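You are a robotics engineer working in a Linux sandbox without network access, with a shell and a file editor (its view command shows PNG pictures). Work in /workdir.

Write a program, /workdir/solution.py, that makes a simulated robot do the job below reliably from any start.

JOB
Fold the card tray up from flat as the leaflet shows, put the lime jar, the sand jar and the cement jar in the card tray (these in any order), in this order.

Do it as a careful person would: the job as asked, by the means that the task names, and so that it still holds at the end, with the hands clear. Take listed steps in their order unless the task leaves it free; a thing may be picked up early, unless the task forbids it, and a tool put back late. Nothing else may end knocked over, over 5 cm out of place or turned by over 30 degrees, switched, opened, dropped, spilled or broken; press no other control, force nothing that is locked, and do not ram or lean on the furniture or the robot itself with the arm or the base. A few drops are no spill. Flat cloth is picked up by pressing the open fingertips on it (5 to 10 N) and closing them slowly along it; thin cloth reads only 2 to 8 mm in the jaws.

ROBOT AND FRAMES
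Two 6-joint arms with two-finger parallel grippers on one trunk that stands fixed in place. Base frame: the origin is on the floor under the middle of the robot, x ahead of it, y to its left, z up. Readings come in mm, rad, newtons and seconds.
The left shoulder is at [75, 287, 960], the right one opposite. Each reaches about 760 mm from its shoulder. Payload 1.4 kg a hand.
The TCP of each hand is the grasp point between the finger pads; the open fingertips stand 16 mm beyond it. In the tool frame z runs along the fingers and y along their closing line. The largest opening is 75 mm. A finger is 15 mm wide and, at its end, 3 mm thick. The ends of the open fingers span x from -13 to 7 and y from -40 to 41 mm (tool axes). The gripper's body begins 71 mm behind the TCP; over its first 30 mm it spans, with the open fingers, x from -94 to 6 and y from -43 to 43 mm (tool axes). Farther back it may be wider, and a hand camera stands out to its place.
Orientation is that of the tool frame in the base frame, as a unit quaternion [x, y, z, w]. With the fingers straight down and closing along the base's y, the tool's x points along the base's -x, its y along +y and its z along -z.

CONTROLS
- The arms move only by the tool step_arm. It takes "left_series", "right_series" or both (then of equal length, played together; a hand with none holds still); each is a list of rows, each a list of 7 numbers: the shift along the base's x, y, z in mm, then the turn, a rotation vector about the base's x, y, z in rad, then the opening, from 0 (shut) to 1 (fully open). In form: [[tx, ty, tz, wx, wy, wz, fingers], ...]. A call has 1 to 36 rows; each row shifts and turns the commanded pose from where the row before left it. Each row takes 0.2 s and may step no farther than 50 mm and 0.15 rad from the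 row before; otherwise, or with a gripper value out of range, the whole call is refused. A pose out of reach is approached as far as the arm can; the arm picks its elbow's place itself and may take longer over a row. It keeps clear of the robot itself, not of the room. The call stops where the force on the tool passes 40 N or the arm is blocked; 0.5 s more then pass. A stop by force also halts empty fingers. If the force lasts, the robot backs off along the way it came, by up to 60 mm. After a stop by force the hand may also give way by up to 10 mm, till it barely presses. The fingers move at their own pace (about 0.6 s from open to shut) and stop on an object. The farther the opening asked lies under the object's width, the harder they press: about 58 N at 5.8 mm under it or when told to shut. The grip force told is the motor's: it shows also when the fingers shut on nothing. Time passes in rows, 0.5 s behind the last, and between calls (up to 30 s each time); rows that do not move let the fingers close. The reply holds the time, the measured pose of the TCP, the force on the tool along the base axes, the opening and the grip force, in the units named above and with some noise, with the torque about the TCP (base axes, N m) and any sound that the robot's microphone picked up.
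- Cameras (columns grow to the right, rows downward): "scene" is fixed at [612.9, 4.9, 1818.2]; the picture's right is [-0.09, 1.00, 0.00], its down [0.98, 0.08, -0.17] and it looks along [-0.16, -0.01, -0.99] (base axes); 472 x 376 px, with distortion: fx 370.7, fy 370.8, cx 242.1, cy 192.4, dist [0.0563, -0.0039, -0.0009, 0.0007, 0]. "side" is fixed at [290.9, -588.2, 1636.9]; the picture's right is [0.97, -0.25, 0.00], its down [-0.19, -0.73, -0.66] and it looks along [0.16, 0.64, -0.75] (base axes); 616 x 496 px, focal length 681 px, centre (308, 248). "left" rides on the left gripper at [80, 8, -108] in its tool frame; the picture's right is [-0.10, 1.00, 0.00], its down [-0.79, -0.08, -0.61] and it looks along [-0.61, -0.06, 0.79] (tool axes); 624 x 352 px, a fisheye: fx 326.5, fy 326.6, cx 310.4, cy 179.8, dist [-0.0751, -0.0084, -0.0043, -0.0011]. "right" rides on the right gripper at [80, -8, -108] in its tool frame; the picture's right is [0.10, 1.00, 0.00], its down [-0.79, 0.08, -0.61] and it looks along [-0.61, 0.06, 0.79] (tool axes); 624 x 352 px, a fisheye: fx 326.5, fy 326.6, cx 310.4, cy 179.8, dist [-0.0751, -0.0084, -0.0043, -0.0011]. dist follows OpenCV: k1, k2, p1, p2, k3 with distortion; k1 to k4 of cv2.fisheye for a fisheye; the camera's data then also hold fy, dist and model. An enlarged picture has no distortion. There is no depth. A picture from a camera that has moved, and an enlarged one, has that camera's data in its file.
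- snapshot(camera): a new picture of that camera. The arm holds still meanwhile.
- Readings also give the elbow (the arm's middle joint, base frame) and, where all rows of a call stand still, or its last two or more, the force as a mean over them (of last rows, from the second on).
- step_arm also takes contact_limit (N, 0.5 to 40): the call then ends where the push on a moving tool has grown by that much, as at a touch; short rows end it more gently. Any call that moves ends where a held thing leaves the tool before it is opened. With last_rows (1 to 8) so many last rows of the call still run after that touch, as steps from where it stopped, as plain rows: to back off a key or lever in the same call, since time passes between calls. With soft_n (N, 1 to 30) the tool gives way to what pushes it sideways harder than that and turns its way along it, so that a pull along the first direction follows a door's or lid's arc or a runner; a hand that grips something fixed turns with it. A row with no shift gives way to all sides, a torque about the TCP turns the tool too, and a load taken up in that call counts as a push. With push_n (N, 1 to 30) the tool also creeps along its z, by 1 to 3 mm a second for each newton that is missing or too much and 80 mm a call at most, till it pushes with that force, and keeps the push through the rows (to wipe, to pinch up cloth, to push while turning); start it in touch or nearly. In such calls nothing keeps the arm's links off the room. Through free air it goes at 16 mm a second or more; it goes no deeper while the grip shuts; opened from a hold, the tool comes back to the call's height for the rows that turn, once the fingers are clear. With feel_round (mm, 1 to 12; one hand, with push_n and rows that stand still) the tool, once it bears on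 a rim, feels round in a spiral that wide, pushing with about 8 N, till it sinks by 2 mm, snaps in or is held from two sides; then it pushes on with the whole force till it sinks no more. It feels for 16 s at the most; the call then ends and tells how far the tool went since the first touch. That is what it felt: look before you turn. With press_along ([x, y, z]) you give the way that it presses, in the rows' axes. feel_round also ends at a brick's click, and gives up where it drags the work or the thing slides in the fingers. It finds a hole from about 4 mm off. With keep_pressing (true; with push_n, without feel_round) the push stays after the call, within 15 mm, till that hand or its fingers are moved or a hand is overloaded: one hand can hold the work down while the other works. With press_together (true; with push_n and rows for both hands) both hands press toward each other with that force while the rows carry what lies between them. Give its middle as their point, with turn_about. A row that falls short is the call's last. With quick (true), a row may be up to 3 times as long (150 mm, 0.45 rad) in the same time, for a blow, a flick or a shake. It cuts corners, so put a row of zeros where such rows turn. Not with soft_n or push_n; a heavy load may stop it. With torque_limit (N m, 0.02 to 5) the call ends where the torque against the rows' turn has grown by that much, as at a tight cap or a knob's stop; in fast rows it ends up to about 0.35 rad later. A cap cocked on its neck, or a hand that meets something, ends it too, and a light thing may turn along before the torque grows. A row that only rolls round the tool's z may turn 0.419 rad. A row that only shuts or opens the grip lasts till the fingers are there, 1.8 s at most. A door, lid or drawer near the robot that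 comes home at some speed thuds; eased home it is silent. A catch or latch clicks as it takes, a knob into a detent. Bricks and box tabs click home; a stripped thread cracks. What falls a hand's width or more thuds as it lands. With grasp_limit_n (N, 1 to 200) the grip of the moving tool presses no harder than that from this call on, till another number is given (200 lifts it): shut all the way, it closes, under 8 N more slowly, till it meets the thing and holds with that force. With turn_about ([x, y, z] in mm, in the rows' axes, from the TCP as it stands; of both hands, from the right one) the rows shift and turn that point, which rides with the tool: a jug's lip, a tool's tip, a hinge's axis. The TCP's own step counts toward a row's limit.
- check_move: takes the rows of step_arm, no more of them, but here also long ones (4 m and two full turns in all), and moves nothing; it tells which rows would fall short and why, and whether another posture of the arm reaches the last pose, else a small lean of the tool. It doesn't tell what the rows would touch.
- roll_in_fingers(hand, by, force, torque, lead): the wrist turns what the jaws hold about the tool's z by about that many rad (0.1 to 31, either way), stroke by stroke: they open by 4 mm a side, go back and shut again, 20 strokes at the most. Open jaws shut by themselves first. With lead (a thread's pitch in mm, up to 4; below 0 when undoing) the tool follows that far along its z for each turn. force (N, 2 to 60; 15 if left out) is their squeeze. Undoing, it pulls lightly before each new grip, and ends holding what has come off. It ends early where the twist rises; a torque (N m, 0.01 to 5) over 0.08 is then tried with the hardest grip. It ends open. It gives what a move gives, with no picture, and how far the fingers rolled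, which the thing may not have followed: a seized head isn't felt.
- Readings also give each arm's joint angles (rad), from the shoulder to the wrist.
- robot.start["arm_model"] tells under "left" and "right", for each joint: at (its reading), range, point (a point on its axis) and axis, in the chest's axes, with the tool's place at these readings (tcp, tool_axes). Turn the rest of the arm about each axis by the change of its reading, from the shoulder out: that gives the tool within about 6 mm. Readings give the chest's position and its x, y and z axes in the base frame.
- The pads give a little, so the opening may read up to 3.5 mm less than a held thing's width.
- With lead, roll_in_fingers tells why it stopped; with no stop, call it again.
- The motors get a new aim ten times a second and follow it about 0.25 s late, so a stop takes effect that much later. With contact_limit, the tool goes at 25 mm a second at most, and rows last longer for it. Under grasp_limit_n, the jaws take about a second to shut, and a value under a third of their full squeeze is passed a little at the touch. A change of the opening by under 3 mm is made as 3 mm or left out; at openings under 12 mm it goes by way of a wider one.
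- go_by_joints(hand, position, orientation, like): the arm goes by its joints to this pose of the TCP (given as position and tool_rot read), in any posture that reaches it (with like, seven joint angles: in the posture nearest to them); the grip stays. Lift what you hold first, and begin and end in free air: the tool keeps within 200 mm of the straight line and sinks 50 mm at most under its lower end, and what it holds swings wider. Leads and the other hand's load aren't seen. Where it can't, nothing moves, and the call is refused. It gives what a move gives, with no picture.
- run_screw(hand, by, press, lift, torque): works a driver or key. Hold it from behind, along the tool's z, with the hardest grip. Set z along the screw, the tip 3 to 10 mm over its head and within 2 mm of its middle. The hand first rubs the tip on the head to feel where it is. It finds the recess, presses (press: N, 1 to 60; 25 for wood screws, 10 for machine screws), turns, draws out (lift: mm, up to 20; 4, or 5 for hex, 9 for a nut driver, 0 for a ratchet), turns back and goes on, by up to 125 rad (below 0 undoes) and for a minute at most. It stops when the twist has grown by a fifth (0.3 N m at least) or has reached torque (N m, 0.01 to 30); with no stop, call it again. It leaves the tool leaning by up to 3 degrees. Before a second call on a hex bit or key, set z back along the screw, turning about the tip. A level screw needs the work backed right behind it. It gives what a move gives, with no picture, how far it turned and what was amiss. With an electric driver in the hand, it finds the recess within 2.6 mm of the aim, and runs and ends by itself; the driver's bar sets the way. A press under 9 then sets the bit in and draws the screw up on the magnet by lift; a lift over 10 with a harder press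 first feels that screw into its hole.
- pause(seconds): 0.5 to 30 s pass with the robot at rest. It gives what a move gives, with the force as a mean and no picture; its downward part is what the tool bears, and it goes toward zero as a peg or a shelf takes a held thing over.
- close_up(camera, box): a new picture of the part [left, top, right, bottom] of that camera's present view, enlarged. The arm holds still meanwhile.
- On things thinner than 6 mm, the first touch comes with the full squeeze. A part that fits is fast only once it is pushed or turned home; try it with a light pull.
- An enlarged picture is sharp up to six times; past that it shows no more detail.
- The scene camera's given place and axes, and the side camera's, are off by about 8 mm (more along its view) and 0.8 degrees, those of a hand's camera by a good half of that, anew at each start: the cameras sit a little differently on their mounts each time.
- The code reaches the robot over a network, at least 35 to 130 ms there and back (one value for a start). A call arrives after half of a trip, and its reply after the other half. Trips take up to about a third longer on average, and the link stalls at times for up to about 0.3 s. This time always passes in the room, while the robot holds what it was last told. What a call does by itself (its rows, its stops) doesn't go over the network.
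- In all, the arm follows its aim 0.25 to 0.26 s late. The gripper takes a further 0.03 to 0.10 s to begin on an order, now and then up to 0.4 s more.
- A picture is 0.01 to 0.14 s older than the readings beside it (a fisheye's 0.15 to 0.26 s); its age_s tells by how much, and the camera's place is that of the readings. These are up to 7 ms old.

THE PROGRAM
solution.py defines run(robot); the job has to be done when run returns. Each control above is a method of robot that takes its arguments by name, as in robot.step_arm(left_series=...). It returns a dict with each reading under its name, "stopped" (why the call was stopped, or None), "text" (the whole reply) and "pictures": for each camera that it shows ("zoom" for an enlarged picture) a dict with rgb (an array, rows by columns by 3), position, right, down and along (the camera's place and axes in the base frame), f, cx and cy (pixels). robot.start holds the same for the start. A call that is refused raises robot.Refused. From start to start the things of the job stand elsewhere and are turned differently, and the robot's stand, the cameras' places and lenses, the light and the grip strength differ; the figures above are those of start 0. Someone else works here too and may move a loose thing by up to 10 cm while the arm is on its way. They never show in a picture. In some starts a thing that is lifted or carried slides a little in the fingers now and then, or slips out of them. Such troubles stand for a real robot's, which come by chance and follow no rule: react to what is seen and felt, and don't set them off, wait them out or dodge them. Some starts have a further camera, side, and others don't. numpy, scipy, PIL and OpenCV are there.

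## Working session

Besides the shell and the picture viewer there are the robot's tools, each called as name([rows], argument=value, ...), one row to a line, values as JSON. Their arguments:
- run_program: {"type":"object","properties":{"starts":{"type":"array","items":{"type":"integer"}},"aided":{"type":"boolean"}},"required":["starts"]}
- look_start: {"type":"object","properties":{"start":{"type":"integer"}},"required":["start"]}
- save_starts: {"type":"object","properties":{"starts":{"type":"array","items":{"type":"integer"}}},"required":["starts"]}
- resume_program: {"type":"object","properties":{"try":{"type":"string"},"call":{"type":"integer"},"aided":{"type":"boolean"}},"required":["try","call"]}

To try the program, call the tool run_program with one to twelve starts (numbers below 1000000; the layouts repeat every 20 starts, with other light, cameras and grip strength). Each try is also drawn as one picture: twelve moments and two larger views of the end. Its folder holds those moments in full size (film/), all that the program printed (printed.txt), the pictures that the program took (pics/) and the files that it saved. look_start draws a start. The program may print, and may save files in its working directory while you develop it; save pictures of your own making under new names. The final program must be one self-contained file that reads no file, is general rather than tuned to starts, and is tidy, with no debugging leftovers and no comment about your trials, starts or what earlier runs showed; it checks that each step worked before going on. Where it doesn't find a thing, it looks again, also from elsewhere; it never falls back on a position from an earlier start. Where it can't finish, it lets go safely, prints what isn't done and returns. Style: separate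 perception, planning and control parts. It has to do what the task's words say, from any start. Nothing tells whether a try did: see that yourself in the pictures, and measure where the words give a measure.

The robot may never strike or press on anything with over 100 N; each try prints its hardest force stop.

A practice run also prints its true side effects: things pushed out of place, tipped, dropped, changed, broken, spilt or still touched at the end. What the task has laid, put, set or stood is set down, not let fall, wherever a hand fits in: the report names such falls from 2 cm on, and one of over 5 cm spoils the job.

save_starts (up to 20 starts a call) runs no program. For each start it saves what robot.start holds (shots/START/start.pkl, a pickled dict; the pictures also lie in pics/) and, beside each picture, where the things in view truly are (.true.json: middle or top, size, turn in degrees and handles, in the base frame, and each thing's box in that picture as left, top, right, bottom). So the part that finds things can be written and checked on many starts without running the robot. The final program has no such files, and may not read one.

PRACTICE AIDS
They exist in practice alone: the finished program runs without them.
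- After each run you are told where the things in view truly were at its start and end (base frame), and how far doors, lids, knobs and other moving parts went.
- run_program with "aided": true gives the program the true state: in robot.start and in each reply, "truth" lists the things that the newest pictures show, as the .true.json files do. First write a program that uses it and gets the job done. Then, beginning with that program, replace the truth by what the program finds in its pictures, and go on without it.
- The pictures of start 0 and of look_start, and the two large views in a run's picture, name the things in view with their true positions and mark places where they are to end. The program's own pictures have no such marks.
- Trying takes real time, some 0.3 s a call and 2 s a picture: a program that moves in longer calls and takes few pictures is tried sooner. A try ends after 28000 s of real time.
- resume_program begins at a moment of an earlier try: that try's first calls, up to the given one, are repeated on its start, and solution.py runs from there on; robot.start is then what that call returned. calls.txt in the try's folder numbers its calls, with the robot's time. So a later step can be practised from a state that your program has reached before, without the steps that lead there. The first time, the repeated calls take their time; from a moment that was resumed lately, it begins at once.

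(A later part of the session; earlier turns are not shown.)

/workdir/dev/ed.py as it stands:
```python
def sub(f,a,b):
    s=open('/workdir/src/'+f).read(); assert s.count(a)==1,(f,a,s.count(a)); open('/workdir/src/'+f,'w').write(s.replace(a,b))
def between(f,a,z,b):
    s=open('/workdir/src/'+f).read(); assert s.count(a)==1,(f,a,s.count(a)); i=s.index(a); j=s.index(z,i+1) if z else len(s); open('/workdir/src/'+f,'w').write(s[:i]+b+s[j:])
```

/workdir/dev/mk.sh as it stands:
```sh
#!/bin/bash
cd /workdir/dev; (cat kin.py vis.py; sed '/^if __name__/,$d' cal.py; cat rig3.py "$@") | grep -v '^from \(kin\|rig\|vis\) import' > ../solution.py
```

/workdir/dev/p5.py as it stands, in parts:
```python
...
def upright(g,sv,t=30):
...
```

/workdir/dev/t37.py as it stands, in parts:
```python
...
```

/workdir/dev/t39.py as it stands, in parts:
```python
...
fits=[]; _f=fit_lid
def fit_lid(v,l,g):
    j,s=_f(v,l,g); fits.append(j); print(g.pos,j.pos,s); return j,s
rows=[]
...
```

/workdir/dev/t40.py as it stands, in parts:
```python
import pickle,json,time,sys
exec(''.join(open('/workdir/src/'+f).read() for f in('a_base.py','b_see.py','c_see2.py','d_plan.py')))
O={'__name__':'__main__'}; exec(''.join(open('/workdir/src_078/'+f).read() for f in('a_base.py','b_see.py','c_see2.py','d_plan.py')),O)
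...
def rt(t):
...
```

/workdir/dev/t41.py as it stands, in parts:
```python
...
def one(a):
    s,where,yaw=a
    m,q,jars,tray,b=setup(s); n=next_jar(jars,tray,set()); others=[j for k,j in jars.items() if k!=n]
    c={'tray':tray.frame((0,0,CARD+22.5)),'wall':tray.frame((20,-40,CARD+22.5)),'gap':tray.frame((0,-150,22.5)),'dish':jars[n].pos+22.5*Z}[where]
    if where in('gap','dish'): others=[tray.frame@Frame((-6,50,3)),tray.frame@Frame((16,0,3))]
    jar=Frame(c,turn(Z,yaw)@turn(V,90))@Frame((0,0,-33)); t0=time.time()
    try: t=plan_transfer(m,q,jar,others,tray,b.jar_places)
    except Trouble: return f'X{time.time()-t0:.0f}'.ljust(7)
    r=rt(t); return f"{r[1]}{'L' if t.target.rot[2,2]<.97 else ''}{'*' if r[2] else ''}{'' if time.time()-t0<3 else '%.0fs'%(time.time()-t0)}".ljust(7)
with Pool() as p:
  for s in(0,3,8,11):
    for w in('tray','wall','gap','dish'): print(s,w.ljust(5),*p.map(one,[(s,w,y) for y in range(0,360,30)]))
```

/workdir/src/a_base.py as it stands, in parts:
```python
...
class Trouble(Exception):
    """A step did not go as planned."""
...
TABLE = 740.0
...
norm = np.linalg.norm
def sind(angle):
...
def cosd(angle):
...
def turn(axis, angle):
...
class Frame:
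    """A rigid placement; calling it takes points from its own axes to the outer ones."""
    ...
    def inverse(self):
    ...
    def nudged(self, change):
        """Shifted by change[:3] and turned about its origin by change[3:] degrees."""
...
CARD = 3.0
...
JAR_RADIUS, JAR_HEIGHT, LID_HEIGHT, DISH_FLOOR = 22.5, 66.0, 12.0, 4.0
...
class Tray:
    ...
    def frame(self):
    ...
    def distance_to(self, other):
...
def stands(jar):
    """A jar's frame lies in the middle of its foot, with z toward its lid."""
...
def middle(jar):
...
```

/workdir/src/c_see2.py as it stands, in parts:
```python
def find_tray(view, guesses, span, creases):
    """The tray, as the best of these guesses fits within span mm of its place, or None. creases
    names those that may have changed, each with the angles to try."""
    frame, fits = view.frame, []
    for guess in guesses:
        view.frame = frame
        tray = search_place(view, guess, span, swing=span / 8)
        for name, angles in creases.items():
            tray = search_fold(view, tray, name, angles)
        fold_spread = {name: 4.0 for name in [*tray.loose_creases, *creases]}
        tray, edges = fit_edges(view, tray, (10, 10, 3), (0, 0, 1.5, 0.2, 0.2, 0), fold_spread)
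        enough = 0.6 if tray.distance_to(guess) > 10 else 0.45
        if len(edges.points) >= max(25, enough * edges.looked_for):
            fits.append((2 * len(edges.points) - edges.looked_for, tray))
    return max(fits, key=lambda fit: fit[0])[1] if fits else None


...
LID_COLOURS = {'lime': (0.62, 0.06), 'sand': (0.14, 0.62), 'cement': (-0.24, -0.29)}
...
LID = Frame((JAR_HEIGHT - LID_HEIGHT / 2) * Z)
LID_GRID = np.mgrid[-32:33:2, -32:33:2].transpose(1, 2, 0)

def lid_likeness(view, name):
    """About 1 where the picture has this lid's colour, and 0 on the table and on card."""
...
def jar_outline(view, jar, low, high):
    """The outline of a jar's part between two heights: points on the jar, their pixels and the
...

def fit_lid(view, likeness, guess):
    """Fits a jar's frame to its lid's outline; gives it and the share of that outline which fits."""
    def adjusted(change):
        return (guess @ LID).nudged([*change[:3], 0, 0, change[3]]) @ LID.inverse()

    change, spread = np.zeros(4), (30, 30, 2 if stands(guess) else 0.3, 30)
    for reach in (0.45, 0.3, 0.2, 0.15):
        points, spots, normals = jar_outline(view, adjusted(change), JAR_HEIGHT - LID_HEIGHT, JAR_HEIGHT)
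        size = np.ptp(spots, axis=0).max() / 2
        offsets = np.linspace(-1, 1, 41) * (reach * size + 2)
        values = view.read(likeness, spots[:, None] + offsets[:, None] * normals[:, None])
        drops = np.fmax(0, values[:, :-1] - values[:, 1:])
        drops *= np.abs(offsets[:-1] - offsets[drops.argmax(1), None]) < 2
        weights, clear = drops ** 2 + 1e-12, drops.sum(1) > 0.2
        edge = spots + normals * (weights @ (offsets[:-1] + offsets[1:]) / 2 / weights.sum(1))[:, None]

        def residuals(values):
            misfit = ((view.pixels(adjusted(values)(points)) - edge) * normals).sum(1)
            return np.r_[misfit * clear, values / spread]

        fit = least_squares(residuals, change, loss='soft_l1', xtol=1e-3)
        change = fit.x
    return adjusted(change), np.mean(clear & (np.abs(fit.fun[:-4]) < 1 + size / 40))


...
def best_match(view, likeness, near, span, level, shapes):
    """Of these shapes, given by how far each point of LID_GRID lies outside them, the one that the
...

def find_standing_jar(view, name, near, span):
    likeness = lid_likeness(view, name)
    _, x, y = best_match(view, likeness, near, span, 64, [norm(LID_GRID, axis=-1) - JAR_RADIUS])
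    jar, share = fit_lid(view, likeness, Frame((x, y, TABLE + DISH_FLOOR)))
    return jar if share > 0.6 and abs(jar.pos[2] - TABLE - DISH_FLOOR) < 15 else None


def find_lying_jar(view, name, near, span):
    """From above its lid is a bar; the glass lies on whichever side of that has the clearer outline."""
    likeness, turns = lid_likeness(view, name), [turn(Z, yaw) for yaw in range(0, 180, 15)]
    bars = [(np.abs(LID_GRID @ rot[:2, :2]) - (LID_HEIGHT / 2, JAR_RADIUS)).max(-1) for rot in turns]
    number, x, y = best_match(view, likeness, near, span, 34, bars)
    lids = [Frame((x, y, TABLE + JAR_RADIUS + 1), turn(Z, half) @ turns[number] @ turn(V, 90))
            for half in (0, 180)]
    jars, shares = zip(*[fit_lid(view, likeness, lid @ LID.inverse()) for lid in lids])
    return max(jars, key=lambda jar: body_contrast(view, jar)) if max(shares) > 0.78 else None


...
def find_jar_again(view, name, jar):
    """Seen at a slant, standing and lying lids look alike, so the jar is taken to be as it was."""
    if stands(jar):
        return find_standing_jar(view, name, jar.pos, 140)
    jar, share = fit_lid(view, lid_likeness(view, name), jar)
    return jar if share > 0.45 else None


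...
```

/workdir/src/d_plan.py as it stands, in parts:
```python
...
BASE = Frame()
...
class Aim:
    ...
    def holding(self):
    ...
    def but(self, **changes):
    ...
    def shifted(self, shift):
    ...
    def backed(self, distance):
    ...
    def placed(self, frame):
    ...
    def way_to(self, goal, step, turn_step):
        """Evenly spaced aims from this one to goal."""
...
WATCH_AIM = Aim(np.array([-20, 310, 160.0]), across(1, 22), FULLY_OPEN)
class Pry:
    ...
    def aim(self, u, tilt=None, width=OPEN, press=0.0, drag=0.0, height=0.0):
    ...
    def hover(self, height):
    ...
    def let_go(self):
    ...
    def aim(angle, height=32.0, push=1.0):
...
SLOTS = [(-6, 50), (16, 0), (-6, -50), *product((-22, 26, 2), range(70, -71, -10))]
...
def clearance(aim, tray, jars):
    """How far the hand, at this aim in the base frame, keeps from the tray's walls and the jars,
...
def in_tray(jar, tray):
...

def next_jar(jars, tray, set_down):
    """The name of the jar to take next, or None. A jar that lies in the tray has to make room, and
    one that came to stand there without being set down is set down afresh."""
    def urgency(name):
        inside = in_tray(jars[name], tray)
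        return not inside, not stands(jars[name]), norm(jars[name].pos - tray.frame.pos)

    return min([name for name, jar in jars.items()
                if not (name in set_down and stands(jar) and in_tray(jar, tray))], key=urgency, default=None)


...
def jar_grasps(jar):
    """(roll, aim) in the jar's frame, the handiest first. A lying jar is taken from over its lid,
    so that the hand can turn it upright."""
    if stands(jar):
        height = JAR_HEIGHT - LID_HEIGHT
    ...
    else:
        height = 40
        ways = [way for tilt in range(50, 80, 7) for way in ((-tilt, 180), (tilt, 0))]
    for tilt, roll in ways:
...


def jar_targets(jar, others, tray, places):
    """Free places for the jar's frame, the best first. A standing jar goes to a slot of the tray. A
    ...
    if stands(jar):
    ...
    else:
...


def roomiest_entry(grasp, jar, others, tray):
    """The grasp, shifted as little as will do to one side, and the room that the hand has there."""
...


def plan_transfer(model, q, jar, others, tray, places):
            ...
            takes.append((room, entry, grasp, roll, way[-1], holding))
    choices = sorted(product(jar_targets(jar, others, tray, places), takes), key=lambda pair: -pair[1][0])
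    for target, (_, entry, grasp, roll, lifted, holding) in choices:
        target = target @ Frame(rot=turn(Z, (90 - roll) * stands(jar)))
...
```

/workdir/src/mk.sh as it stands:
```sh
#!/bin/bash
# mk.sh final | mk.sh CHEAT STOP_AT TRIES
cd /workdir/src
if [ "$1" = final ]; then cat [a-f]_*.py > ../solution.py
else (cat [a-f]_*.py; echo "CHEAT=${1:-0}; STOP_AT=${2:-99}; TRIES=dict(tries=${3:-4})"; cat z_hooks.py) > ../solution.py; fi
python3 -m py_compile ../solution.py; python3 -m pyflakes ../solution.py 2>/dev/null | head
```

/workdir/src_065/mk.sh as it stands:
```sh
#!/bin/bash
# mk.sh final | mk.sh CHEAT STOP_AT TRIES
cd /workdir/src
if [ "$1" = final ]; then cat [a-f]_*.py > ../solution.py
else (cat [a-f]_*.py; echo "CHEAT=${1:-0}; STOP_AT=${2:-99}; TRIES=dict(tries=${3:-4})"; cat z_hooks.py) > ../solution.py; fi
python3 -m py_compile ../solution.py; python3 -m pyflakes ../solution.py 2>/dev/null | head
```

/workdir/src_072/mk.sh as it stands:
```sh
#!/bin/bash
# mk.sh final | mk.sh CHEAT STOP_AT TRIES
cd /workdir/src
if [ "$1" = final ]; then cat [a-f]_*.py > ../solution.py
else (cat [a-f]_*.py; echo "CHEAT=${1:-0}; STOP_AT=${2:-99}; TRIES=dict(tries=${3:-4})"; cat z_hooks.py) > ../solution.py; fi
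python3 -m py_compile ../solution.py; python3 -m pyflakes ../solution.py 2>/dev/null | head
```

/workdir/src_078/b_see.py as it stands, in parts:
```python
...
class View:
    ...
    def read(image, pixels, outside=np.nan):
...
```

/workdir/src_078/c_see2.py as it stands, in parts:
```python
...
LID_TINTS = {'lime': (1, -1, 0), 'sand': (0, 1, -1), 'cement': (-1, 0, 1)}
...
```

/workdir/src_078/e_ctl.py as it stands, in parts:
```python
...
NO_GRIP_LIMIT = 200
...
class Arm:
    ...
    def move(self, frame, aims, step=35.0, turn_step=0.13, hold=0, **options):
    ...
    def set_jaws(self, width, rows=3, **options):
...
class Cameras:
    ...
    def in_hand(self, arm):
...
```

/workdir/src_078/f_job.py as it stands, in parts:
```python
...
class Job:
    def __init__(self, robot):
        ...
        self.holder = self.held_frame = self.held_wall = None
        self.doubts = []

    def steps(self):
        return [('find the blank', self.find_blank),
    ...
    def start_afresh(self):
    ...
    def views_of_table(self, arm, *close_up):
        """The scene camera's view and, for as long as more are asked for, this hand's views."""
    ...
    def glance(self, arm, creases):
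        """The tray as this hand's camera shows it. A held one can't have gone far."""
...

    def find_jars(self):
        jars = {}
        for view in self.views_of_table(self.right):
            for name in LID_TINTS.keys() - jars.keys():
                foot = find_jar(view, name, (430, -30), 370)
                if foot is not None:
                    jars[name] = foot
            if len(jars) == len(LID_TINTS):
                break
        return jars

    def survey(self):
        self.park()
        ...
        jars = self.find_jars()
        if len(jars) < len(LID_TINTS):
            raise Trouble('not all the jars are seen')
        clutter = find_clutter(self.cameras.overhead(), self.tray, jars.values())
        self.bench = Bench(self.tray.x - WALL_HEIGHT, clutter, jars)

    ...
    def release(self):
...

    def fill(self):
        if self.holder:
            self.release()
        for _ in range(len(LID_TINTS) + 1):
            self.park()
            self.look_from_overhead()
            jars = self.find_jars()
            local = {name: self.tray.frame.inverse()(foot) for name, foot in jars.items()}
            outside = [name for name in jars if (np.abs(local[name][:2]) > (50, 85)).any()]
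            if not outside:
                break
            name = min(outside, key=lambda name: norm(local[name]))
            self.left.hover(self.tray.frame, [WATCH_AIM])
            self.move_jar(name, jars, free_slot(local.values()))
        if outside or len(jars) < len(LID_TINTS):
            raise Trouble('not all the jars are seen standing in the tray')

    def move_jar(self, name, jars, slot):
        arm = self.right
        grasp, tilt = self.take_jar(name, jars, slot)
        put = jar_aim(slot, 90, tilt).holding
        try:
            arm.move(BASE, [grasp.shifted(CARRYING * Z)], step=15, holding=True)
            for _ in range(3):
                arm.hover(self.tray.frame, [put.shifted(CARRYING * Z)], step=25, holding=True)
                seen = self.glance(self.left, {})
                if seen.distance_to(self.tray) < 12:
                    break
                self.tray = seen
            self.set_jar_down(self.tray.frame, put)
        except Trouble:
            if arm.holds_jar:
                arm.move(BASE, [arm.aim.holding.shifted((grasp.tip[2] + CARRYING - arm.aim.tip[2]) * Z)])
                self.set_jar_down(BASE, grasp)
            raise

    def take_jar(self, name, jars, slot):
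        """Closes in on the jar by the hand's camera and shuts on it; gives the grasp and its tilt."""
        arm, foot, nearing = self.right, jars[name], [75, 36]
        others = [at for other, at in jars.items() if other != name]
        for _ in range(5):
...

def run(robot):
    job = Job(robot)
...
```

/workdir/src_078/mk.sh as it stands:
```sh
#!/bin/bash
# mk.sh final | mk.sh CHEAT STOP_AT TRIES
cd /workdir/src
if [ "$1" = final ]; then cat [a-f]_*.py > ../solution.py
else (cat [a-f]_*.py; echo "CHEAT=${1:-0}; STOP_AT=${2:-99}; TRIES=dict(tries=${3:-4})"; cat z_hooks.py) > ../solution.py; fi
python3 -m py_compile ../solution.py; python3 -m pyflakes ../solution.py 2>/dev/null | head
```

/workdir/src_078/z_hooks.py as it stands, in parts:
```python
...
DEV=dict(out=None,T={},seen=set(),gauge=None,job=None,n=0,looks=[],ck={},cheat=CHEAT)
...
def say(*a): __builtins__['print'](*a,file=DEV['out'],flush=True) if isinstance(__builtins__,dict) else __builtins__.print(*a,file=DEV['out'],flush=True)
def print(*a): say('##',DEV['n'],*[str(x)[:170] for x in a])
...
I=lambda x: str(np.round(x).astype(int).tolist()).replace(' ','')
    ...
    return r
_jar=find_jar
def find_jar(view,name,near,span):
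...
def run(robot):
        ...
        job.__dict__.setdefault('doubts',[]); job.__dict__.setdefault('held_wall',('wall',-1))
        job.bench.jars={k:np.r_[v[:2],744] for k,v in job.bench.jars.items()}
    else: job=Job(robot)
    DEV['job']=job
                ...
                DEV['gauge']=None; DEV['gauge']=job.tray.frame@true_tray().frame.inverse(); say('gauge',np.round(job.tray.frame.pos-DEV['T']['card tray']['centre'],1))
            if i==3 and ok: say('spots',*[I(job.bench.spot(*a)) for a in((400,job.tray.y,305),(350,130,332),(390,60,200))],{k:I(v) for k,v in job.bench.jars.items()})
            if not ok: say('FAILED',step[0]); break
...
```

```bash
cd /workdir && python3 - <<'E'
exec(open('dev/ed.py').read())
sub('c_see2.py','(30, 30, 2 if stands(guess) else 0.3, 30)','(30, 30, 2, 0.01) if stands(guess) else (30, 30, 0.3, 10)')
sub('d_plan.py','''A lying jar is taken from over its lid,
    so that the hand can turn it upright."""''','''A lying jar is best taken from over its
    lid, for then the hand can turn it upright."""''')
sub('d_plan.py','for tilt in range(50, 80, 7) for way','for tilt in (50, 57, 64, 71, 90, 105, 120) for way')
between('d_plan.py','def jar_targets','def roomiest_entry','''def jar_targets(jar, others, tray, places, shoulder):
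    """Free places for the jar's frame, the best first. A standing jar goes to a slot of the tray. A
    lying one is stood up at one of these places, near enough to upright that it rights itself, or
    else laid there with its lid toward the shoulder, from where it can be stood up."""
    if stands(jar):
        targets, others = [tray.frame @ Frame((*slot, CARD)) for slot in SLOTS], [jar, *others]
    else:
        targets = [Frame(place + JAR_RADIUS * sind(lean) * Z, turn(Z, yaw) @ turn(V, lean))
                   for lean, place, yaw in product((8, 18), places, range(0, 360, 30))]
        for yaw, place in product((0, 20, -20), places):
            x, y, _ = shoulder - place
            rot = turn(Z, np.degrees(np.arctan2(y, x)) + yaw) @ turn(V, 90)
            targets.append(Frame(place + JAR_RADIUS * Z - JAR_HEIGHT / 2 * rot[:, 2], rot))
    return [target for target in targets
            if all(norm((middle(target) - middle(other))[:2]) > 2 * JAR_RADIUS + 4 for other in others)]


''')
sub('d_plan.py','''    choices = sorted(product(jar_targets(jar, others, tray, places), takes), key=lambda pair: -pair[1][0])
''','''    choices = sorted(product(jar_targets(jar, others, tray, places, model.points[0]), takes),
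                     key=lambda pair: (not stands(pair[0]), -pair[1][0]))
''')
sub('f_job.py','''        self.doubts = []

    def steps''','''        self.doubts, self.set_down = [], set()

    def steps''')
between('f_job.py','    def find_jars','    def survey','''    def find_jars(self):
        jars, near = {}, (420, -30)
        for view in self.views_of_table(self.right, *near, 330):
            for name in LID_COLOURS.keys() - jars.keys():
                jar = find_jar(view, name, near, 370)
                if jar:
                    jars[name] = jar
            if len(jars) == len(LID_COLOURS):
                return jars
        raise Trouble('not all the jars are seen')

''')
sub('f_job.py','''        if len(jars) < len(LID_TINTS):
            raise Trouble('not all the jars are seen')
        clutter''','''        clutter''')
sub('f_job.py','clutter, jars)','clutter, [jar.pos for jar in jars.values()])')
between('f_job.py','    def fill','def run(','''    def fill(self):
        if self.holder:
            self.release()
        for _ in range(8):
            self.start_afresh()
            jars = self.find_jars()
            name = next_jar(jars, self.tray, self.set_down)
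            if name is None:
                return
            self.set_down.discard(name)
            try:
                self.move_jar(name, jars)
                self.set_down.add(name)
            except Trouble as trouble:
                print(f'moving the {name} jar: {trouble}')
                self.let_go()
        raise Trouble('not all the jars stand in the tray')

    def move_jar(self, name, jars):
        """The right hand moves the jar, while the left one watches that the tray stays put."""
        arm = self.right
        self.left.hover(self.tray.frame, [WATCH_AIM])
        jar, plan = self.take_jar(name, jars)
        grasp, target, lift = plan.grasp.holding, plan.target, plan.lift * Z
        try:
            arm.move(BASE, [grasp.placed(jar).shifted(lift)], step=15, holding=True)
            for _ in range(3):
                arm.hover(BASE, [grasp.placed(target).shifted(lift)], step=25, holding=True)
                seen = self.glance(self.left, {}) if stands(jar) else self.tray
                if seen.distance_to(self.tray) < 12:
                    break
                target, self.tray = seen.frame @ self.tray.frame.inverse() @ target, seen
            self.set_jar_down(grasp.placed(target), lift)
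        except Trouble:
            if arm.holds_jar:
                back = grasp.placed(jar)
                arm.move(BASE, [arm.aim.holding.shifted(lift + (back.tip - arm.aim.tip) * Z)])
                self.set_jar_down(back, lift)
            raise

    def take_jar(self, name, jars):
        """Closes in on the jar by the hand's camera and shuts on it; gives its frame and the plan."""
        arm, jar, nearing = self.right, jars[name], [75, 36]
        others = [at for other, at in jars.items() if other != name]
        for _ in range(5):
            if len(nearing) == 2:
                plan = plan_transfer(arm.model, arm.q, jar, others, self.tray, self.bench.jar_places)
                if not stands(jar):
                    arm.move(BASE, [plan.entry.backed(75).placed(jar).shifted(50 * Z)])
            arm.hover(jar, [plan.entry.backed(nearing.pop(0))], grasp_limit_n=NO_GRIP_LIMIT)
            last, jar = jar, find_jar_again(self.cameras.in_hand(arm), name, jar)
            if jar is None:
                raise Trouble('the hand does not see it')
            if norm(middle(jar) - middle(last)) > (20 if nearing else 6):
                arm.move(last, [plan.entry.backed(75)])
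                nearing = [75, 36]
            elif not nearing:
                break
        else:
            raise Trouble('it does not keep still')
        arm.move(jar, [plan.entry.backed(36), plan.entry], step=10)
        closing = plan.entry.way_to(plan.grasp.but(width=40.0), step=5, turn_step=1, width_step=10)
        arm.move(jar, [*closing, plan.grasp.holding], hold=2)
        self.check_jar()
        return jar, plan

    def check_jar(self):
        if not self.right.holds_jar:
            raise Trouble('it is not between the fingers')

    def set_jar_down(self, aim, lift):
        arm = self.right
        arm.hover(BASE, [aim.shifted(lift)], step=25, holding=True)
        arm.move(BASE, [aim.shifted(18 * Z)], step=15, holding=True)
        arm.move(BASE, [aim.shifted(-3 * Z)], step=4, hold=1, holding=True)
        self.check_jar()
        arm.set_jaws(64)
        arm.move(BASE, [aim.but(width=64.0, grip=None).shifted(70 * Z)], step=20)


''')
sub('f_job.py','''        closing = plan.entry.way_to(plan.grasp.but(width=40.0), step=5, turn_step=1, width_step=10)
        arm.move(jar, [*closing, plan.grasp.holding], hold=2)
''','''        closing = [plan.grasp.but(width=width).shifted((plan.entry.tip - plan.grasp.tip) * share)
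                   for width, share in ((58, 0.6), (50, 0.25), (40, 0))]
        arm.move(jar, [*closing, plan.grasp.holding], hold=2)
''')
between('z_hooks.py','_jar=find_jar','key=lambda','''def jerr(name,r):
    t=DEV['T'].get(name+' jar')
    return ('None' if r is None else I(middle(r))+('' if stands(r) else ' lying %.0f'%np.degrees(np.arctan2(*r.rot[1::-1,2]))),'' if not t or r is None or not DEV['gauge'] else np.round(middle(r)-DEV['gauge'](t['centre']),1),f"tilt {t['tilt']} yaw {t['yaw']}" if t and t['tilt']>3 else '')
_jar=find_jar; _again=find_jar_again
def find_jar(view,name,near,span):
    r=_jar(view,name,near,span); t=DEV['T'].get(name+' jar')
    if r is None or not stands(r) or t and t['tilt']>3: say('J',DEV['n'],name,*jerr(name,r))
    return r
def find_jar_again(view,name,jar):
    r=_again(view,name,jar); say('J',DEV['n'],name,*jerr(name,r)); return r
_plan=plan_transfer
def plan_transfer(model,q,jar,others,tray,places):
    t=_plan(model,q,jar,others,tray,places); r=t.grasp.rot; roll=np.degrees(np.arctan2(-r[0,1],r[1,1])); z=turn(Z,-roll)@r[:,2]
    say('P',DEV['n'],I([roll,np.degrees(np.arctan2(z[0],-z[2])),(t.entry.tip-t.grasp.tip)@r[:,1],clearance(t.entry.placed(jar),tray,others)]),'to',I(tray.frame.inverse()(t.target.pos) if stands(jar) else middle(t.target)),'' if stands(jar) else np.round(t.target.rot[:,2],2))
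    return t
''')
sub('z_hooks.py',"        job.bench.jars={k:np.r_[v[:2],744] for k,v in job.bench.jars.items()}\n","        job.__dict__.setdefault('set_down',set())\n        if 'jars' in vars(job.bench): job.bench.jar_places=[np.r_[v[:2],744] for v in job.bench.jars.values()]\n")
sub('z_hooks.py',"{k:I(v) for k,v in job.bench.jars.items()}","{I(v) for v in job.bench.jar_places}")
E
sed -i "s/{'L' if t.target.rot\[2,2\]<.97 else ''}/{'R' if not stands(t.target) else 'L' if t.target.rot[2,2]<.97 else ''}/" dev/t41.py
python3 - <<'E'
s=open('/workdir/dev/t41.py').read()
s=s.replace("    r=rt(t);","""    if not stands(t.target):
        try: u=plan_transfer(m,q,t.target,others,tray,b.jar_places); assert stands(u.target)
        except Exception: return 'loop'.ljust(7)
    r=rt(t);""")
open('/workdir/dev/t41.py','w').write(s)
E
OMP_NUM_THREADS=1 python3 dev/t41.py; bash src/mk.sh 0 99 4
```

```text
0 tray  X1      X1      X1      X1      -90R*   -57     -50     -57     -64L    -57     -50L*   -90R*  
0 wall  X1      X1      X1      X1      -71L*   -64L*   -50     -57     -57*    -50*    -50L*   -90R   
0 gap   X2      X2      X2      71L     -71L*   -71L*   -50*    -50*    -50     50      50      71L    
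0 dish  X2      X2      X2      -71L    -71L    -57     -50     -50     -50     50      71L     X2     
3 tray  X1      X1      X1      X1      X1      X1      -50     -57     -64L    -57     57      X1     
3 wall  X1      X1      X1      X1      -90R    -64L*   -50     -57     -64L*   -64L*   71L     -90R   
3 gap   X2      X2      X2      X1      -71L*   -71L*   -50*    -50*    -50     50      50      71L    
3 dish  X2      X2      X2      -90R    -64L    -71L    -50     -50     -50     50      50      -90R   
8 tray  X1      X1      X1      X1      -90R*   -57     -50     -57     -64L    -57     57      -90R*  
8 wall  X1      X1      X1      X1      -71L*   -64L*   -50     -57     -64L*   -50*    71L     -90R   
8 gap   X2      X2      X2      71L     -71L*   -71L*   -50*    -50*    -50     50      50      71L    
8 dish  X2      X2      X2      64L     -71L    -64L    -50     -50     -50     50      50      71L    
11 tray  X1      X1      X1      X1      X1      71L     loop    loop    loop    loop    57      X1     
11 wall  X1      X1      X1      X1      X1      71L     loop    loop    loop    loop    71L     X1     
11 gap   X2      X2      X1      71L     -64L*   -64L*   -50*    -50*    -50     50      50      71L    
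11 dish  X1      X1      X0      X0      X0      -50     -50     -50     -50R7s  X0      X0      X0     
```

```bash
cd /workdir && python3 - <<'E'
exec(open('dev/ed.py').read())
sub('d_plan.py','''                   for lean, place, yaw in product((8, 18), places, range(0, 360, 30))]
        for yaw, place in product((0, 20, -20), places):''','''                   for place, lean, yaw in product([*places, middle(jar) - JAR_RADIUS * Z], (8, 18),
                                                   range(0, 360, 30))]
        for yaw, place in product((10, 35, -20, 60, -45, 85, -70), places):''')
s=open('/workdir/dev/t41.py').read()
s=s.replace("""        try: u=plan_transfer(m,q,t.target,others,tray,b.jar_places); assert stands(u.target)
        except Exception: return 'loop'.ljust(7)""","""        try:
            u=plan_transfer(m,q,t.target,others,tray,b.jar_places)
            if not stands(u.target): assert stands(plan_transfer(m,q,u.target,others,tray,b.jar_places).target); return 'RR'.ljust(7)
        except Exception: return 'loop'.ljust(7)""").replace("(0,3,8,11)","(0,3,8,11,15)")
open('/workdir/dev/t41.py','w').write(s)
E
OMP_NUM_THREADS=1 python3 dev/t41.py
```

```text
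0 tray  105R    105R*   105R    105R    105R    -57     -50     -57     -64L    -57     -50L*   105R*  
0 wall  105R    105R    105R*   105R*   -71L*   -64L*   -50     -57     -57*    -50*    -50L*   -90R   
0 gap   90R*    105R*   90R     71L     -71L*   -71L*   -50*    -50*    -50     50      50      71L    
0 dish  90R     90R     90R     -71L    -71L    -57     -50     -50     -50     50      71L     90R    
3 tray  X1      X1      X1      X1      X1      X0      -50     -57     -64L    -57     57      X1     
3 wall  105R    105R    105R*   105R*   -90R    -64L*   -50     -57     -64L*   -64L*   71L     -90R   
3 gap   90R*    120R*   120R*   120R    -71L*   -71L*   -50*    -50*    -50     50      50      71L    
3 dish  90R     90R     90R     -90R    -64L    -71L    -50     -50     -50     50      50      -90R   
8 tray  105R    120R    105R    105R    -90R*   -57     -50     -57     -64L    -57     57      120R   
8 wall  120R    120R*   120R*   105R*   -71L*   -64L*   -50     -57     -64L*   -50*    71L     -90R   
8 gap   90R*    120R*   120R*   71L     -71L*   -71L*   -50*    -50*    -50     50      50      71L    
8 dish  90R     90R     90R     64L     -71L    -64L    -50     -50     -50     50      50      71L    
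11 tray  X1      X1      X1      X1      X1      71L     loop    loop    loop    loop    57      X1     
11 wall  X1      X1      X1      X1      X2      71L     loop    loop    loop    loop    71L     X2     
11 gap   X3      X3      X3      71L     -71L*   -71L*   -50*7s  -50*    -505s   50      50      71L    
11 dish  X1      X1      X1      X1      X1      -504s   -505s   -505s   -50R10s X0      X0      X0     
15 tray  105R    120R    105R    105R    105R    -57     -50     -57     -64L    -57     -64L    120R   
15 wall  120R    120R*   120R*   105R*   -71L*   -64L*   -50     -57     -57*    -50*    -71L*   -71L*  
15 gap   90R*    120R*   120R*   71L     -71L*   -71L*   -50*    -50*    -50     50      50      71L    
15 dish  105R    105R    105R    -71L    50      -50     -50     -50     -50     50      -90R    105R   
```

```bash
cd /workdir && bash src/mk.sh 0 99 4 && grep -c "def EXP" solution.py
```

```text
0
```

resume_program(try="077_start108", call=433, aided=true)

```text
start 108: the program ran to its end; ended at 1513 s after 532 calls; force stops 0; side effects: jar lime was dropped, not set down; lime jar was let fall 8 cm into its place; picture: runs/079_start108/film.png
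truly, at the start (base frame, mm): card tray middle [365.0, 180.0, 741.0], turned -90.0 degrees; lime jar middle [323.0, -140.0, 777.0], turned -90.0 degrees; card tray inside top [369.0, 180.0, 743.0], turned -90.0 degrees; sand jar middle [405.0, -140.0, 777.0], turned -90.0 degrees; cement jar middle [487.0, -140.0, 777.0], turned -90.0 degrees; card tray front wall middle [269.0, 180.0, 741.0], turned to 0.0 degrees (shut 90.0, open 0.0); jar tray middle [405.0, -140.0, 745.0], turned -90.0 degrees; card tray back wall middle [461.0, 180.0, 741.0], turned to 0.0 degrees (shut 90.0, open 0.0); card tray right inner wall middle [365.0, -22.0, 741.0], turned to 0.0 degrees (shut 90.0, open 0.0); card tray right outer wall middle [365.0, 43.0, 741.0], turned to 0.0 degrees (shut 90.0, open 0.0); card tray left outer wall middle [365.0, 318.0, 741.0], turned to 0.0 degrees (shut 90.0, open 0.0); card tray right wall top middle [365.0, 10.0, 741.0], turned to 0.0 degrees (shut 90.0, open 0.0); card tray right front ear middle [271.0, 45.0, 741.0], turned to 0.0 degrees (shut 90.0, open 0.0); card tray left front ear middle [271.0, 315.0, 741.0], turned to 0.0 degrees (shut 90.0, open 0.0); card tray right back ear middle [459.0, 46.0, 741.0], turned to 0.0 degrees (shut 90.0, open 0.0); card tray left back ear middle [459.0, 315.0, 741.0], turned to 0.0 degrees (shut 90.0, open 0.0)
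truly, at the end (base frame, mm): card tray middle [393.0, 79.0, 741.0], turned -89.0 degrees; lime jar middle [349.0, -66.0, 777.0], turned -67.0 degrees; card tray inside top [397.0, 79.0, 743.0], turned -89.0 degrees; sand jar middle [324.0, -140.0, 766.0], turned -158.0 degrees; cement jar middle [388.0, 127.0, 776.0], turned -76.0 degrees; card tray right wall top middle [395.0, -26.0, 800.0], turned to 86.1 degrees (shut 90.0, open 0.0); card tray right outer wall middle [395.0, -30.0, 771.0], turned to 89.5 degrees (shut 90.0, open 0.0); card tray right inner wall middle [395.0, -23.0, 771.0], turned to 93.1 degrees (shut 90.0, open 0.0); jar tray middle [405.0, -140.0, 745.0], turned -90.0 degrees; card tray front wall middle [327.0, 77.0, 771.0], turned to 90.5 degrees (shut 90.0, open 0.0); card tray left wall top middle [391.0, 184.0, 800.0], turned to 79.8 degrees (shut 90.0, open 0.0); card tray back wall middle [460.0, 80.0, 771.0], turned to 89.4 degrees (shut 90.0, open 0.0); card tray left outer wall middle [391.0, 187.0, 771.0], turned to 89.6 degrees (shut 90.0, open 0.0); card tray left front ear middle [354.0, 183.0, 769.0], turned to 89.6 degrees (shut 90.0, open 0.0); card tray left inner wall middle [391.0, 180.0, 772.0], turned to 99.4 degrees (shut 90.0, open 0.0); card tray leaflet middle [716.0, 211.0, 873.0], turned -105.0 degrees
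truly, parts that move: card tray front wall turns from 90 (shut) to 0 (open) degrees: 0 at the start, 0 to 90.5 on the way, 90.5 at the end; card tray back wall turns from 90 (shut) to 0 (open) degrees: 0 at the start, 0 to 89.4 on the way, 89.4 at the end; card tray right inner wall turns from 90 (shut) to 0 (open) degrees: 0 at the start, 0 to 93.2 on the way, 93.1 at the end; card tray right outer wall turns from 90 (shut) to 0 (open) degrees: 0 at the start, 0 to 89.5 on the way, 89.5 at the end; card tray left outer wall turns from 90 (shut) to 0 (open) degrees: 0 at the start, 0 to 89.6 on the way, 89.6 at the end; card tray right wall top turns from 90 (shut) to 0 (open) degrees: 0 at the start, 0 to 86.1 on the way, 86.1 at the end; card tray right front ear turns from 90 (shut) to 0 (open) degrees: 0 at the start, 0 to 0 on the way, 0 at the end; card tray left front ear turns from 90 (shut) to 0 (open) degrees: 0 at the start, 0 to 89.6 on the way, 89.6 at the end
```

```bash
cd /workdir && cut -c1-150 runs/079*/out.txt | sed 's/| tray.*//; s/| err.*//' | grep -v '^L' | head -90; tail -3 runs/079*/printed.txt
```

```text
resumed 0.30000000000001137
== 433 put the jars in the tray t 710.4
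J 435 lime [350,-62,776] [-0.6  8.5 -0.7] tilt 17 yaw -67.0
J 435 sand [388,61,763] lying 97 [ 0.9 -2.4 -1.5] tilt 89 yaw 5.0
 . 436 move_jar l [-19,309,159] d[1,-1,-1] F[2,2,1] w74.5/0 
P 438 [0,105,0,14] to [325,-145,766] [ 0.43 -0.9   0.  ]
 . 439 take_jar r [-5,-20,135] d[0,1,0] F[-5,-5,-1] w68.8/0 
 . 440 take_jar r [-5,-21,84] d[0,1,0] F[2,2,0] w68.8/0 
J 442 sand [385,62,765] lying 96 [-1.9 -1.8 -0.5] tilt 89 yaw 5.0
 . 443 take_jar r [-8,-12,48] d[1,-1,0] F[-3,-1,0] w68.8/0 
J 445 sand [387,60,767] lying 98 [-0.4 -3.6  2.4] tilt 89 yaw 5.0
 . 446 take_jar r [-7,-1,16] d[1,2,0] F[-4,-3,1] w68.8/0 
 . 447 take_jar r [-7,-2,15] d[1,2,-1] F[0,-1,0] w43.0/49 
 . 448 move_jar r [-10,-5,114] d[-2,-1,-7] F[1,2,2] w43.0/49 
 . 449 move_jar r [-71,-227,117] d[-1,0,-3] F[0,-1,2] w43.0/49 
 . 452 set_jar_down r [-70,-227,121] d[1,-1,2] F[-2,-1,1] w43.0/49 
 . 454 set_jar_down r [-72,-226,32] d[-1,1,-1] F[-1,-1,-1] w43.0/50 
 . 455 set_jar_down r [-71,-226,18] d[-1,0,6] F[1,-1,-5] w43.0/50 
 . 456 set_jar_down r [-72,-226,18] d[-1,0,6] F[0,0,-1] w63.9/0 
 . 457 set_jar_down r [-68,-225,87] d[2,1,2] F[-1,0,1] w63.9/0 
J 465 lime [350,-62,776] [-0.6  8.5 -0.7] tilt 17 yaw -67.0
J 465 sand [326,-144,764] lying -65 [-0.7  1.1 -2.5] tilt 89 yaw -158.0
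 . 466 move_jar l [-19,310,162] d[1,0,2] F[1,0,0] w74.5/0 
P 467 [90,38,0,6] to [-6,50,3] 
 . 468 take_jar r [43,-175,107] d[1,0,1] F[4,0,0] w68.1/0 
J 470 cement [440,-59,772] [-0.8  2.3 -1.3] 
 . 471 take_jar r [40,-150,69] d[-2,0,-2] F[3,2,0] w68.1/0 
J 473 cement [438,-60,772] [-2.1  1.3 -1.2] 
 . 474 take_jar r [44,-127,45] d[3,1,2] F[-4,0,1] w68.1/0 
 . 475 take_jar r [44,-127,45] d[3,1,1] F[0,1,-1] w43.7/49 
 . 476 move_jar r [41,-130,125] d[0,-2,-3] F[1,0,3] w43.7/49 
 . 477 move_jar r [-7,55,128] d[-1,-2,-5] F[6,7,3] w43.7/50 
 . 480 set_jar_down r [-6,57,131] d[0,0,-1] F[3,3,2] w43.7/49 
 . 482 set_jar_down r [-7,56,65] d[-1,-1,0] F[2,0,0] w43.7/49 
 . 483 set_jar_down r [-6,57,49] d[0,0,4] F[-1,0,-4] w43.7/50 
 . 484 set_jar_down r [-5,58,50] d[1,1,6] F[-1,0,-1] w63.7/0 
 . 485 set_jar_down r [-2,60,124] d[4,3,6] F[1,1,1] w63.7/0 
J 493 lime [350,-62,776] [-0.7  8.4 -0.7] tilt 17 yaw -67.0
J 493 sand [326,-144,764] lying -65 [-0.7  1.1 -2.5] tilt 89 yaw -158.0
 . 494 move_jar l [-19,310,161] d[1,0,1] F[-2,-2,0] w74.5/0 
P 495 [90,38,0,7] to [16,0,3] 
 . 496 take_jar r [-50,-172,107] d[-1,1,0] F[1,2,1] w69.7/0 
J 498 lime None  tilt 17 yaw -67.0
## 498 moving the lime jar: the hand does not see it
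J 508 lime [350,-62,776] [-0.7  8.4 -0.8] tilt 17 yaw -67.0
J 508 sand [326,-144,764] lying -65 [-0.7  1.1 -2.5] tilt 89 yaw -158.0
 . 509 move_jar l [-20,312,161] d[0,2,1] F[2,2,0] w74.5/0 
P 510 [90,38,0,7] to [16,0,3] 
 . 511 take_jar r [-51,-174,106] d[-2,0,-1] F[1,1,-1] w68.8/0 
J 513 lime None  tilt 17 yaw -67.0
## 513 moving the lime jar: the hand does not see it
J 523 lime [350,-62,776] [-0.7  8.4 -0.8] tilt 17 yaw -67.0
J 523 sand [326,-144,764] lying -65 [-0.6  1.1 -2.5] tilt 89 yaw -158.0
 . 524 move_jar l [-21,311,161] d[-1,1,1] F[2,0,0] w74.5/0 
P 526 [90,38,0,7] to [16,0,3] 
 . 527 take_jar r [-47,-172,107] d[2,1,0] F[4,2,0] w68.8/0 
J 529 lime None  tilt 17 yaw -67.0
## 529 moving the lime jar: the hand does not see it
J 539 lime [350,-62,776] [-0.7  8.4 -0.8] tilt 17 yaw -67.0
J 539 sand [326,-144,764] lying -65 [-0.7  1.2 -2.5] tilt 89 yaw -158.0
 . 540 move_jar l [-20,310,162] d[0,0,2] F[3,0,2] w74.5/0 
P 541 [90,38,0,7] to [16,0,3] 
 . 542 take_jar r [-50,-173,106] d[-1,0,-1] F[3,2,-1] w68.8/0 
J 544 lime None  tilt 17 yaw -67.0
## 544 moving the lime jar: the hand does not see it
J 555 lime [350,-62,776] [-0.7  8.5 -0.8] tilt 17 yaw -67.0
J 555 sand [326,-144,764] lying -65 [-0.7  1.1 -2.5] tilt 89 yaw -158.0
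 . 556 move_jar l [-19,310,161] d[1,0,1] F[6,3,2] w74.5/0 
P 557 [90,38,0,6] to [16,0,3] 
 . 558 take_jar r [-49,-173,107] d[0,0,0] F[0,2,0] w68.8/0 
J 560 lime None  tilt 17 yaw -67.0
## 560 moving the lime jar: the hand does not see it
J 570 lime [350,-62,776] [-0.7  8.4 -0.8] tilt 17 yaw -67.0
J 570 sand [326,-144,764] lying -65 [-0.6  1.1 -2.5] tilt 89 yaw -158.0
 . 571 move_jar l [-19,310,161] d[1,0,1] F[4,1,1] w74.5/0 
P 572 [90,38,0,6] to [16,0,3] 
 . 573 take_jar r [-51,-173,105] d[-2,0,-2] F[1,1,-1] w68.8/0 
J 575 lime None  tilt 17 yaw -67.0
## 575 moving the lime jar: the hand does not see it
## 579 put the jars in the tray: not all the jars stand in the tray
J 589 lime [350,-62,776] [-0.7  8.5 -0.7] tilt 17 yaw -67.0
J 589 sand [326,-144,764] lying -65 [-0.6  1.2 -2.5] tilt 89 yaw -158.0
 . 590 move_jar l [-20,310,160] d[0,0,0] F[2,1,1] w74.5/0 
P 591 [90,38,0,6] to [16,0,3] 
 . 592 take_jar r [-49,-174,109] d[0,-1,2] F[-3,0,0] w68.8/0 
J 595 lime None  tilt 17 yaw -67.0
## 595 moving the lime jar: the hand does not see it
J 606 lime [350,-62,776] [-0.7  8.5 -0.8] tilt 17 yaw -67.0
J 606 sand [326,-144,764] lying -65 [-0.7  1.1 -2.5] tilt 89 yaw -158.0
 . 607 move_jar l [-19,309,159] d[1,-1,-1] F[4,1,1] w74.5/0 
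```

```bash
cd /workdir && python3 - <<'E'
exec(open('dev/ed.py').read())
sub('c_see2.py','''def fit_lid(view, likeness, guess):
    """Fits a jar's frame to its lid's outline; gives it and the share of that outline which fits."""
    def adjusted(change):
        return (guess @ LID).nudged([*change[:3], 0, 0, change[3]]) @ LID.inverse()

    change, spread = np.zeros(4), (30, 30, 2, 0.01) if stands(guess) else (30, 30, 0.3, 10)
''','''def fit_lid(view, likeness, guess, spread):
    """Fits a jar's frame to its lid's outline, within about spread (three shifts, three turns) of
    the guess. Gives it and the share of that outline which fits."""
    def adjusted(scaled):
        return (guess @ LID).nudged(scaled * spread) @ LID.inverse()

    scaled = np.zeros(6)
''')
sub('c_see2.py','jar_outline(view, adjusted(change)','jar_outline(view, adjusted(scaled)')
sub('c_see2.py','''            return np.r_[misfit * clear, values / spread]

        fit = least_squares(residuals, change, loss='soft_l1', xtol=1e-3)
        change = fit.x
    return adjusted(change), np.mean(clear & (np.abs(fit.fun[:-4]) < 1 + size / 40))''','''            return np.r_[misfit * clear, values]

        fit = least_squares(residuals, scaled, loss='soft_l1', xtol=1e-3)
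        scaled = fit.x
    return adjusted(scaled), np.mean(clear & (np.abs(fit.fun[:-6]) < 1 + size / 40))''')
sub('c_see2.py','''LID_GRID = np''','''STANDING, LEANING, LYING = (30, 30, 2, 0, 0, 0), (30, 30, 1, 8, 8, 0), (30, 30, 0.3, 0, 0, 10)
LID_GRID = np''')
between('c_see2.py','def find_standing_jar','def find_lying_jar','''def find_standing_jar(view, name, near, span, spread=STANDING):
    """A jar that leans is given as upright under its lid."""
    likeness = lid_likeness(view, name)
    _, x, y = best_match(view, likeness, near, span, 64, [norm(LID_GRID, axis=-1) - JAR_RADIUS])
    jar, share = fit_lid(view, likeness, Frame((x, y, TABLE + DISH_FLOOR)), spread)
    foot = jar(LID.pos) - LID.pos
    fits = share > 0.6 and abs(foot[2] - TABLE - DISH_FLOOR) < 15 and jar.rot[2, 2] > cosd(40)
    return Frame(foot) if fits else None


''')
sub('c_see2.py','lid @ LID.inverse()) for','lid @ LID.inverse(), LYING) for')
sub('c_see2.py','''        return find_standing_jar(view, name, jar.pos, 140)
    jar, share = fit_lid(view, lid_likeness(view, name), jar)''','''        return (find_standing_jar(view, name, jar.pos, 140)
                or find_standing_jar(view, name, jar.pos, 140, LEANING))
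    jar, share = fit_lid(view, lid_likeness(view, name), jar, LYING)''')
sub('d_plan.py','def next_jar(jars, tray, set_down):','def next_jar(jars, tray, set_down, mishaps):')
sub('d_plan.py','''    one that came to stand there without being set down is set down afresh."""''','''    one that came to stand there without being set down is set down afresh. A jar that has given
    trouble twice lets the others go first."""''')
sub('d_plan.py','''        inside = in_tray(jars[name], tray)
        return not inside, not stands(jars[name]), norm(jars[name].pos - tray.frame.pos)''','''        jar = jars[name]
        return mishaps.count(name) // 2, not in_tray(jar, tray), not stands(jar), norm(jar.pos - tray.frame.pos)''')
sub('f_job.py','self.doubts, self.set_down = [], set()','self.doubts, self.set_down, self.mishaps = [], set(), []')
sub('f_job.py','self.tray, self.set_down)','self.tray, self.set_down, self.mishaps)')
sub('f_job.py','''                print(f'moving the {name} jar: {trouble}')
''','''                print(f'moving the {name} jar: {trouble}')
                self.mishaps.append(name)
''')
sub('z_hooks.py',"job.__dict__.setdefault('set_down',set())","job.__dict__.setdefault('set_down',set()); job.__dict__.setdefault('mishaps',[])")
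E
sed -i 's/def fit_lid(v,l,g):/def fit_lid(v,l,g,sp):/; s/_f(v,l,g)/_f(v,l,g,sp)/' dev/t36.py dev/t37.py dev/t39.py; sed -i 's/next_jar(jars,tray,\([a-z()]*\))/next_jar(jars,tray,\1,[])/' dev/t40.py dev/t41.py
python3 dev/t36.py 077 078 | cut -c1-120 | awk 'NR%3==1'; bash src/mk.sh 0 99 1
cat > dev/j.sh <<'E'
#!/bin/bash
for d in /workdir/runs/$1*; do echo "-- $(basename $d)"; sed -n '/put the jars/,$p' $d/out.txt | grep -v '^L\|^ \.' | cut -c1-130 | tr '\n' ';' | cut -c1-${2:-3000}; echo; done
E
```

```text
077 0 lime 17 U1.00 (array([-0.2,  9. , -0.2]), '') 0.0s
077 1 lime 17 U1.00 (array([-0.8,  8.4, -1.2]), '') 0.0s
077 2 lime 17 U1.00 L0.39 L0.41 None 0.1s
077 5 lime 17 U1.00 (array([-0.9,  7.2, -2.6]), '') 0.0s
078 0 lime 0 U0.93 (array([ 0.9, -0.9,  1.8]), '') 0.0s
078 1 lime 0 U1.00 (array([-0.7, -0.5,  2.1]), '') 0.0s
078 2 lime 0 U1.00 (array([-2.6,  1.2,  5.5]), '') 0.0s
078 5 lime 0 U1.00 (array([ 0.2, -0.4,  1.9]), '') 0.0s
```

resume_program(try="077_start108", call=433, aided=true)

```text
start 108: the program ran to its end; ended at 929 s after 155 calls; force stops 0; side effects: jar sand was dropped, not set down; sand jar was let fall 6 cm into its place; picture: runs/080_start108/film.png
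truly, at the start (base frame, mm): card tray middle [365.0, 180.0, 741.0], turned -90.0 degrees; lime jar middle [323.0, -140.0, 777.0], turned -90.0 degrees; card tray inside top [369.0, 180.0, 743.0], turned -90.0 degrees; sand jar middle [405.0, -140.0, 777.0], turned -90.0 degrees; cement jar middle [487.0, -140.0, 777.0], turned -90.0 degrees; card tray front wall middle [269.0, 180.0, 741.0], turned to 0.0 degrees (shut 90.0, open 0.0); jar tray middle [405.0, -140.0, 745.0], turned -90.0 degrees; card tray back wall middle [461.0, 180.0, 741.0], turned to 0.0 degrees (shut 90.0, open 0.0); card tray right inner wall middle [365.0, -22.0, 741.0], turned to 0.0 degrees (shut 90.0, open 0.0); card tray right outer wall middle [365.0, 43.0, 741.0], turned to 0.0 degrees (shut 90.0, open 0.0); card tray left outer wall middle [365.0, 318.0, 741.0], turned to 0.0 degrees (shut 90.0, open 0.0); card tray right wall top middle [365.0, 10.0, 741.0], turned to 0.0 degrees (shut 90.0, open 0.0); card tray right front ear middle [271.0, 45.0, 741.0], turned to 0.0 degrees (shut 90.0, open 0.0); card tray left front ear middle [271.0, 315.0, 741.0], turned to 0.0 degrees (shut 90.0, open 0.0); card tray right back ear middle [459.0, 46.0, 741.0], turned to 0.0 degrees (shut 90.0, open 0.0); card tray left back ear middle [459.0, 315.0, 741.0], turned to 0.0 degrees (shut 90.0, open 0.0)
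truly, at the end (base frame, mm): card tray middle [393.0, 79.0, 741.0], turned -89.0 degrees; lime jar middle [411.0, 60.0, 776.0], turned -67.0 degrees; card tray inside top [397.0, 79.0, 743.0], turned -89.0 degrees; sand jar middle [372.0, 7.0, 776.0], turned -110.0 degrees; cement jar middle [388.0, 126.0, 776.0], turned -76.0 degrees; card tray left wall top middle [391.0, 184.0, 800.0], turned to 79.8 degrees (shut 90.0, open 0.0); card tray left outer wall middle [391.0, 187.0, 771.0], turned to 89.6 degrees (shut 90.0, open 0.0); card tray left inner wall middle [391.0, 180.0, 772.0], turned to 99.4 degrees (shut 90.0, open 0.0); jar tray middle [405.0, -140.0, 745.0], turned -90.0 degrees
truly, parts that move: card tray front wall turns from 90 (shut) to 0 (open) degrees: 0 at the start, 0 to 90.5 on the way, 90.5 at the end; card tray back wall turns from 90 (shut) to 0 (open) degrees: 0 at the start, 0 to 89.4 on the way, 89.4 at the end; card tray right inner wall turns from 90 (shut) to 0 (open) degrees: 0 at the start, 0 to 93.1 on the way, 93.1 at the end; card tray right outer wall turns from 90 (shut) to 0 (open) degrees: 0 at the start, 0 to 89.5 on the way, 89.5 at the end; card tray left outer wall turns from 90 (shut) to 0 (open) degrees: 0 at the start, 0 to 89.6 on the way, 89.6 at the end; card tray right wall top turns from 90 (shut) to 0 (open) degrees: 0 at the start, 0 to 86.1 on the way, 86.1 at the end; card tray right front ear turns from 90 (shut) to 0 (open) degrees: 0 at the start, 0 to 0 on the way, 0 at the end; card tray left front ear turns from 90 (shut) to 0 (open) degrees: 0 at the start, 0 to 89.6 on the way, 89.6 at the end
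```

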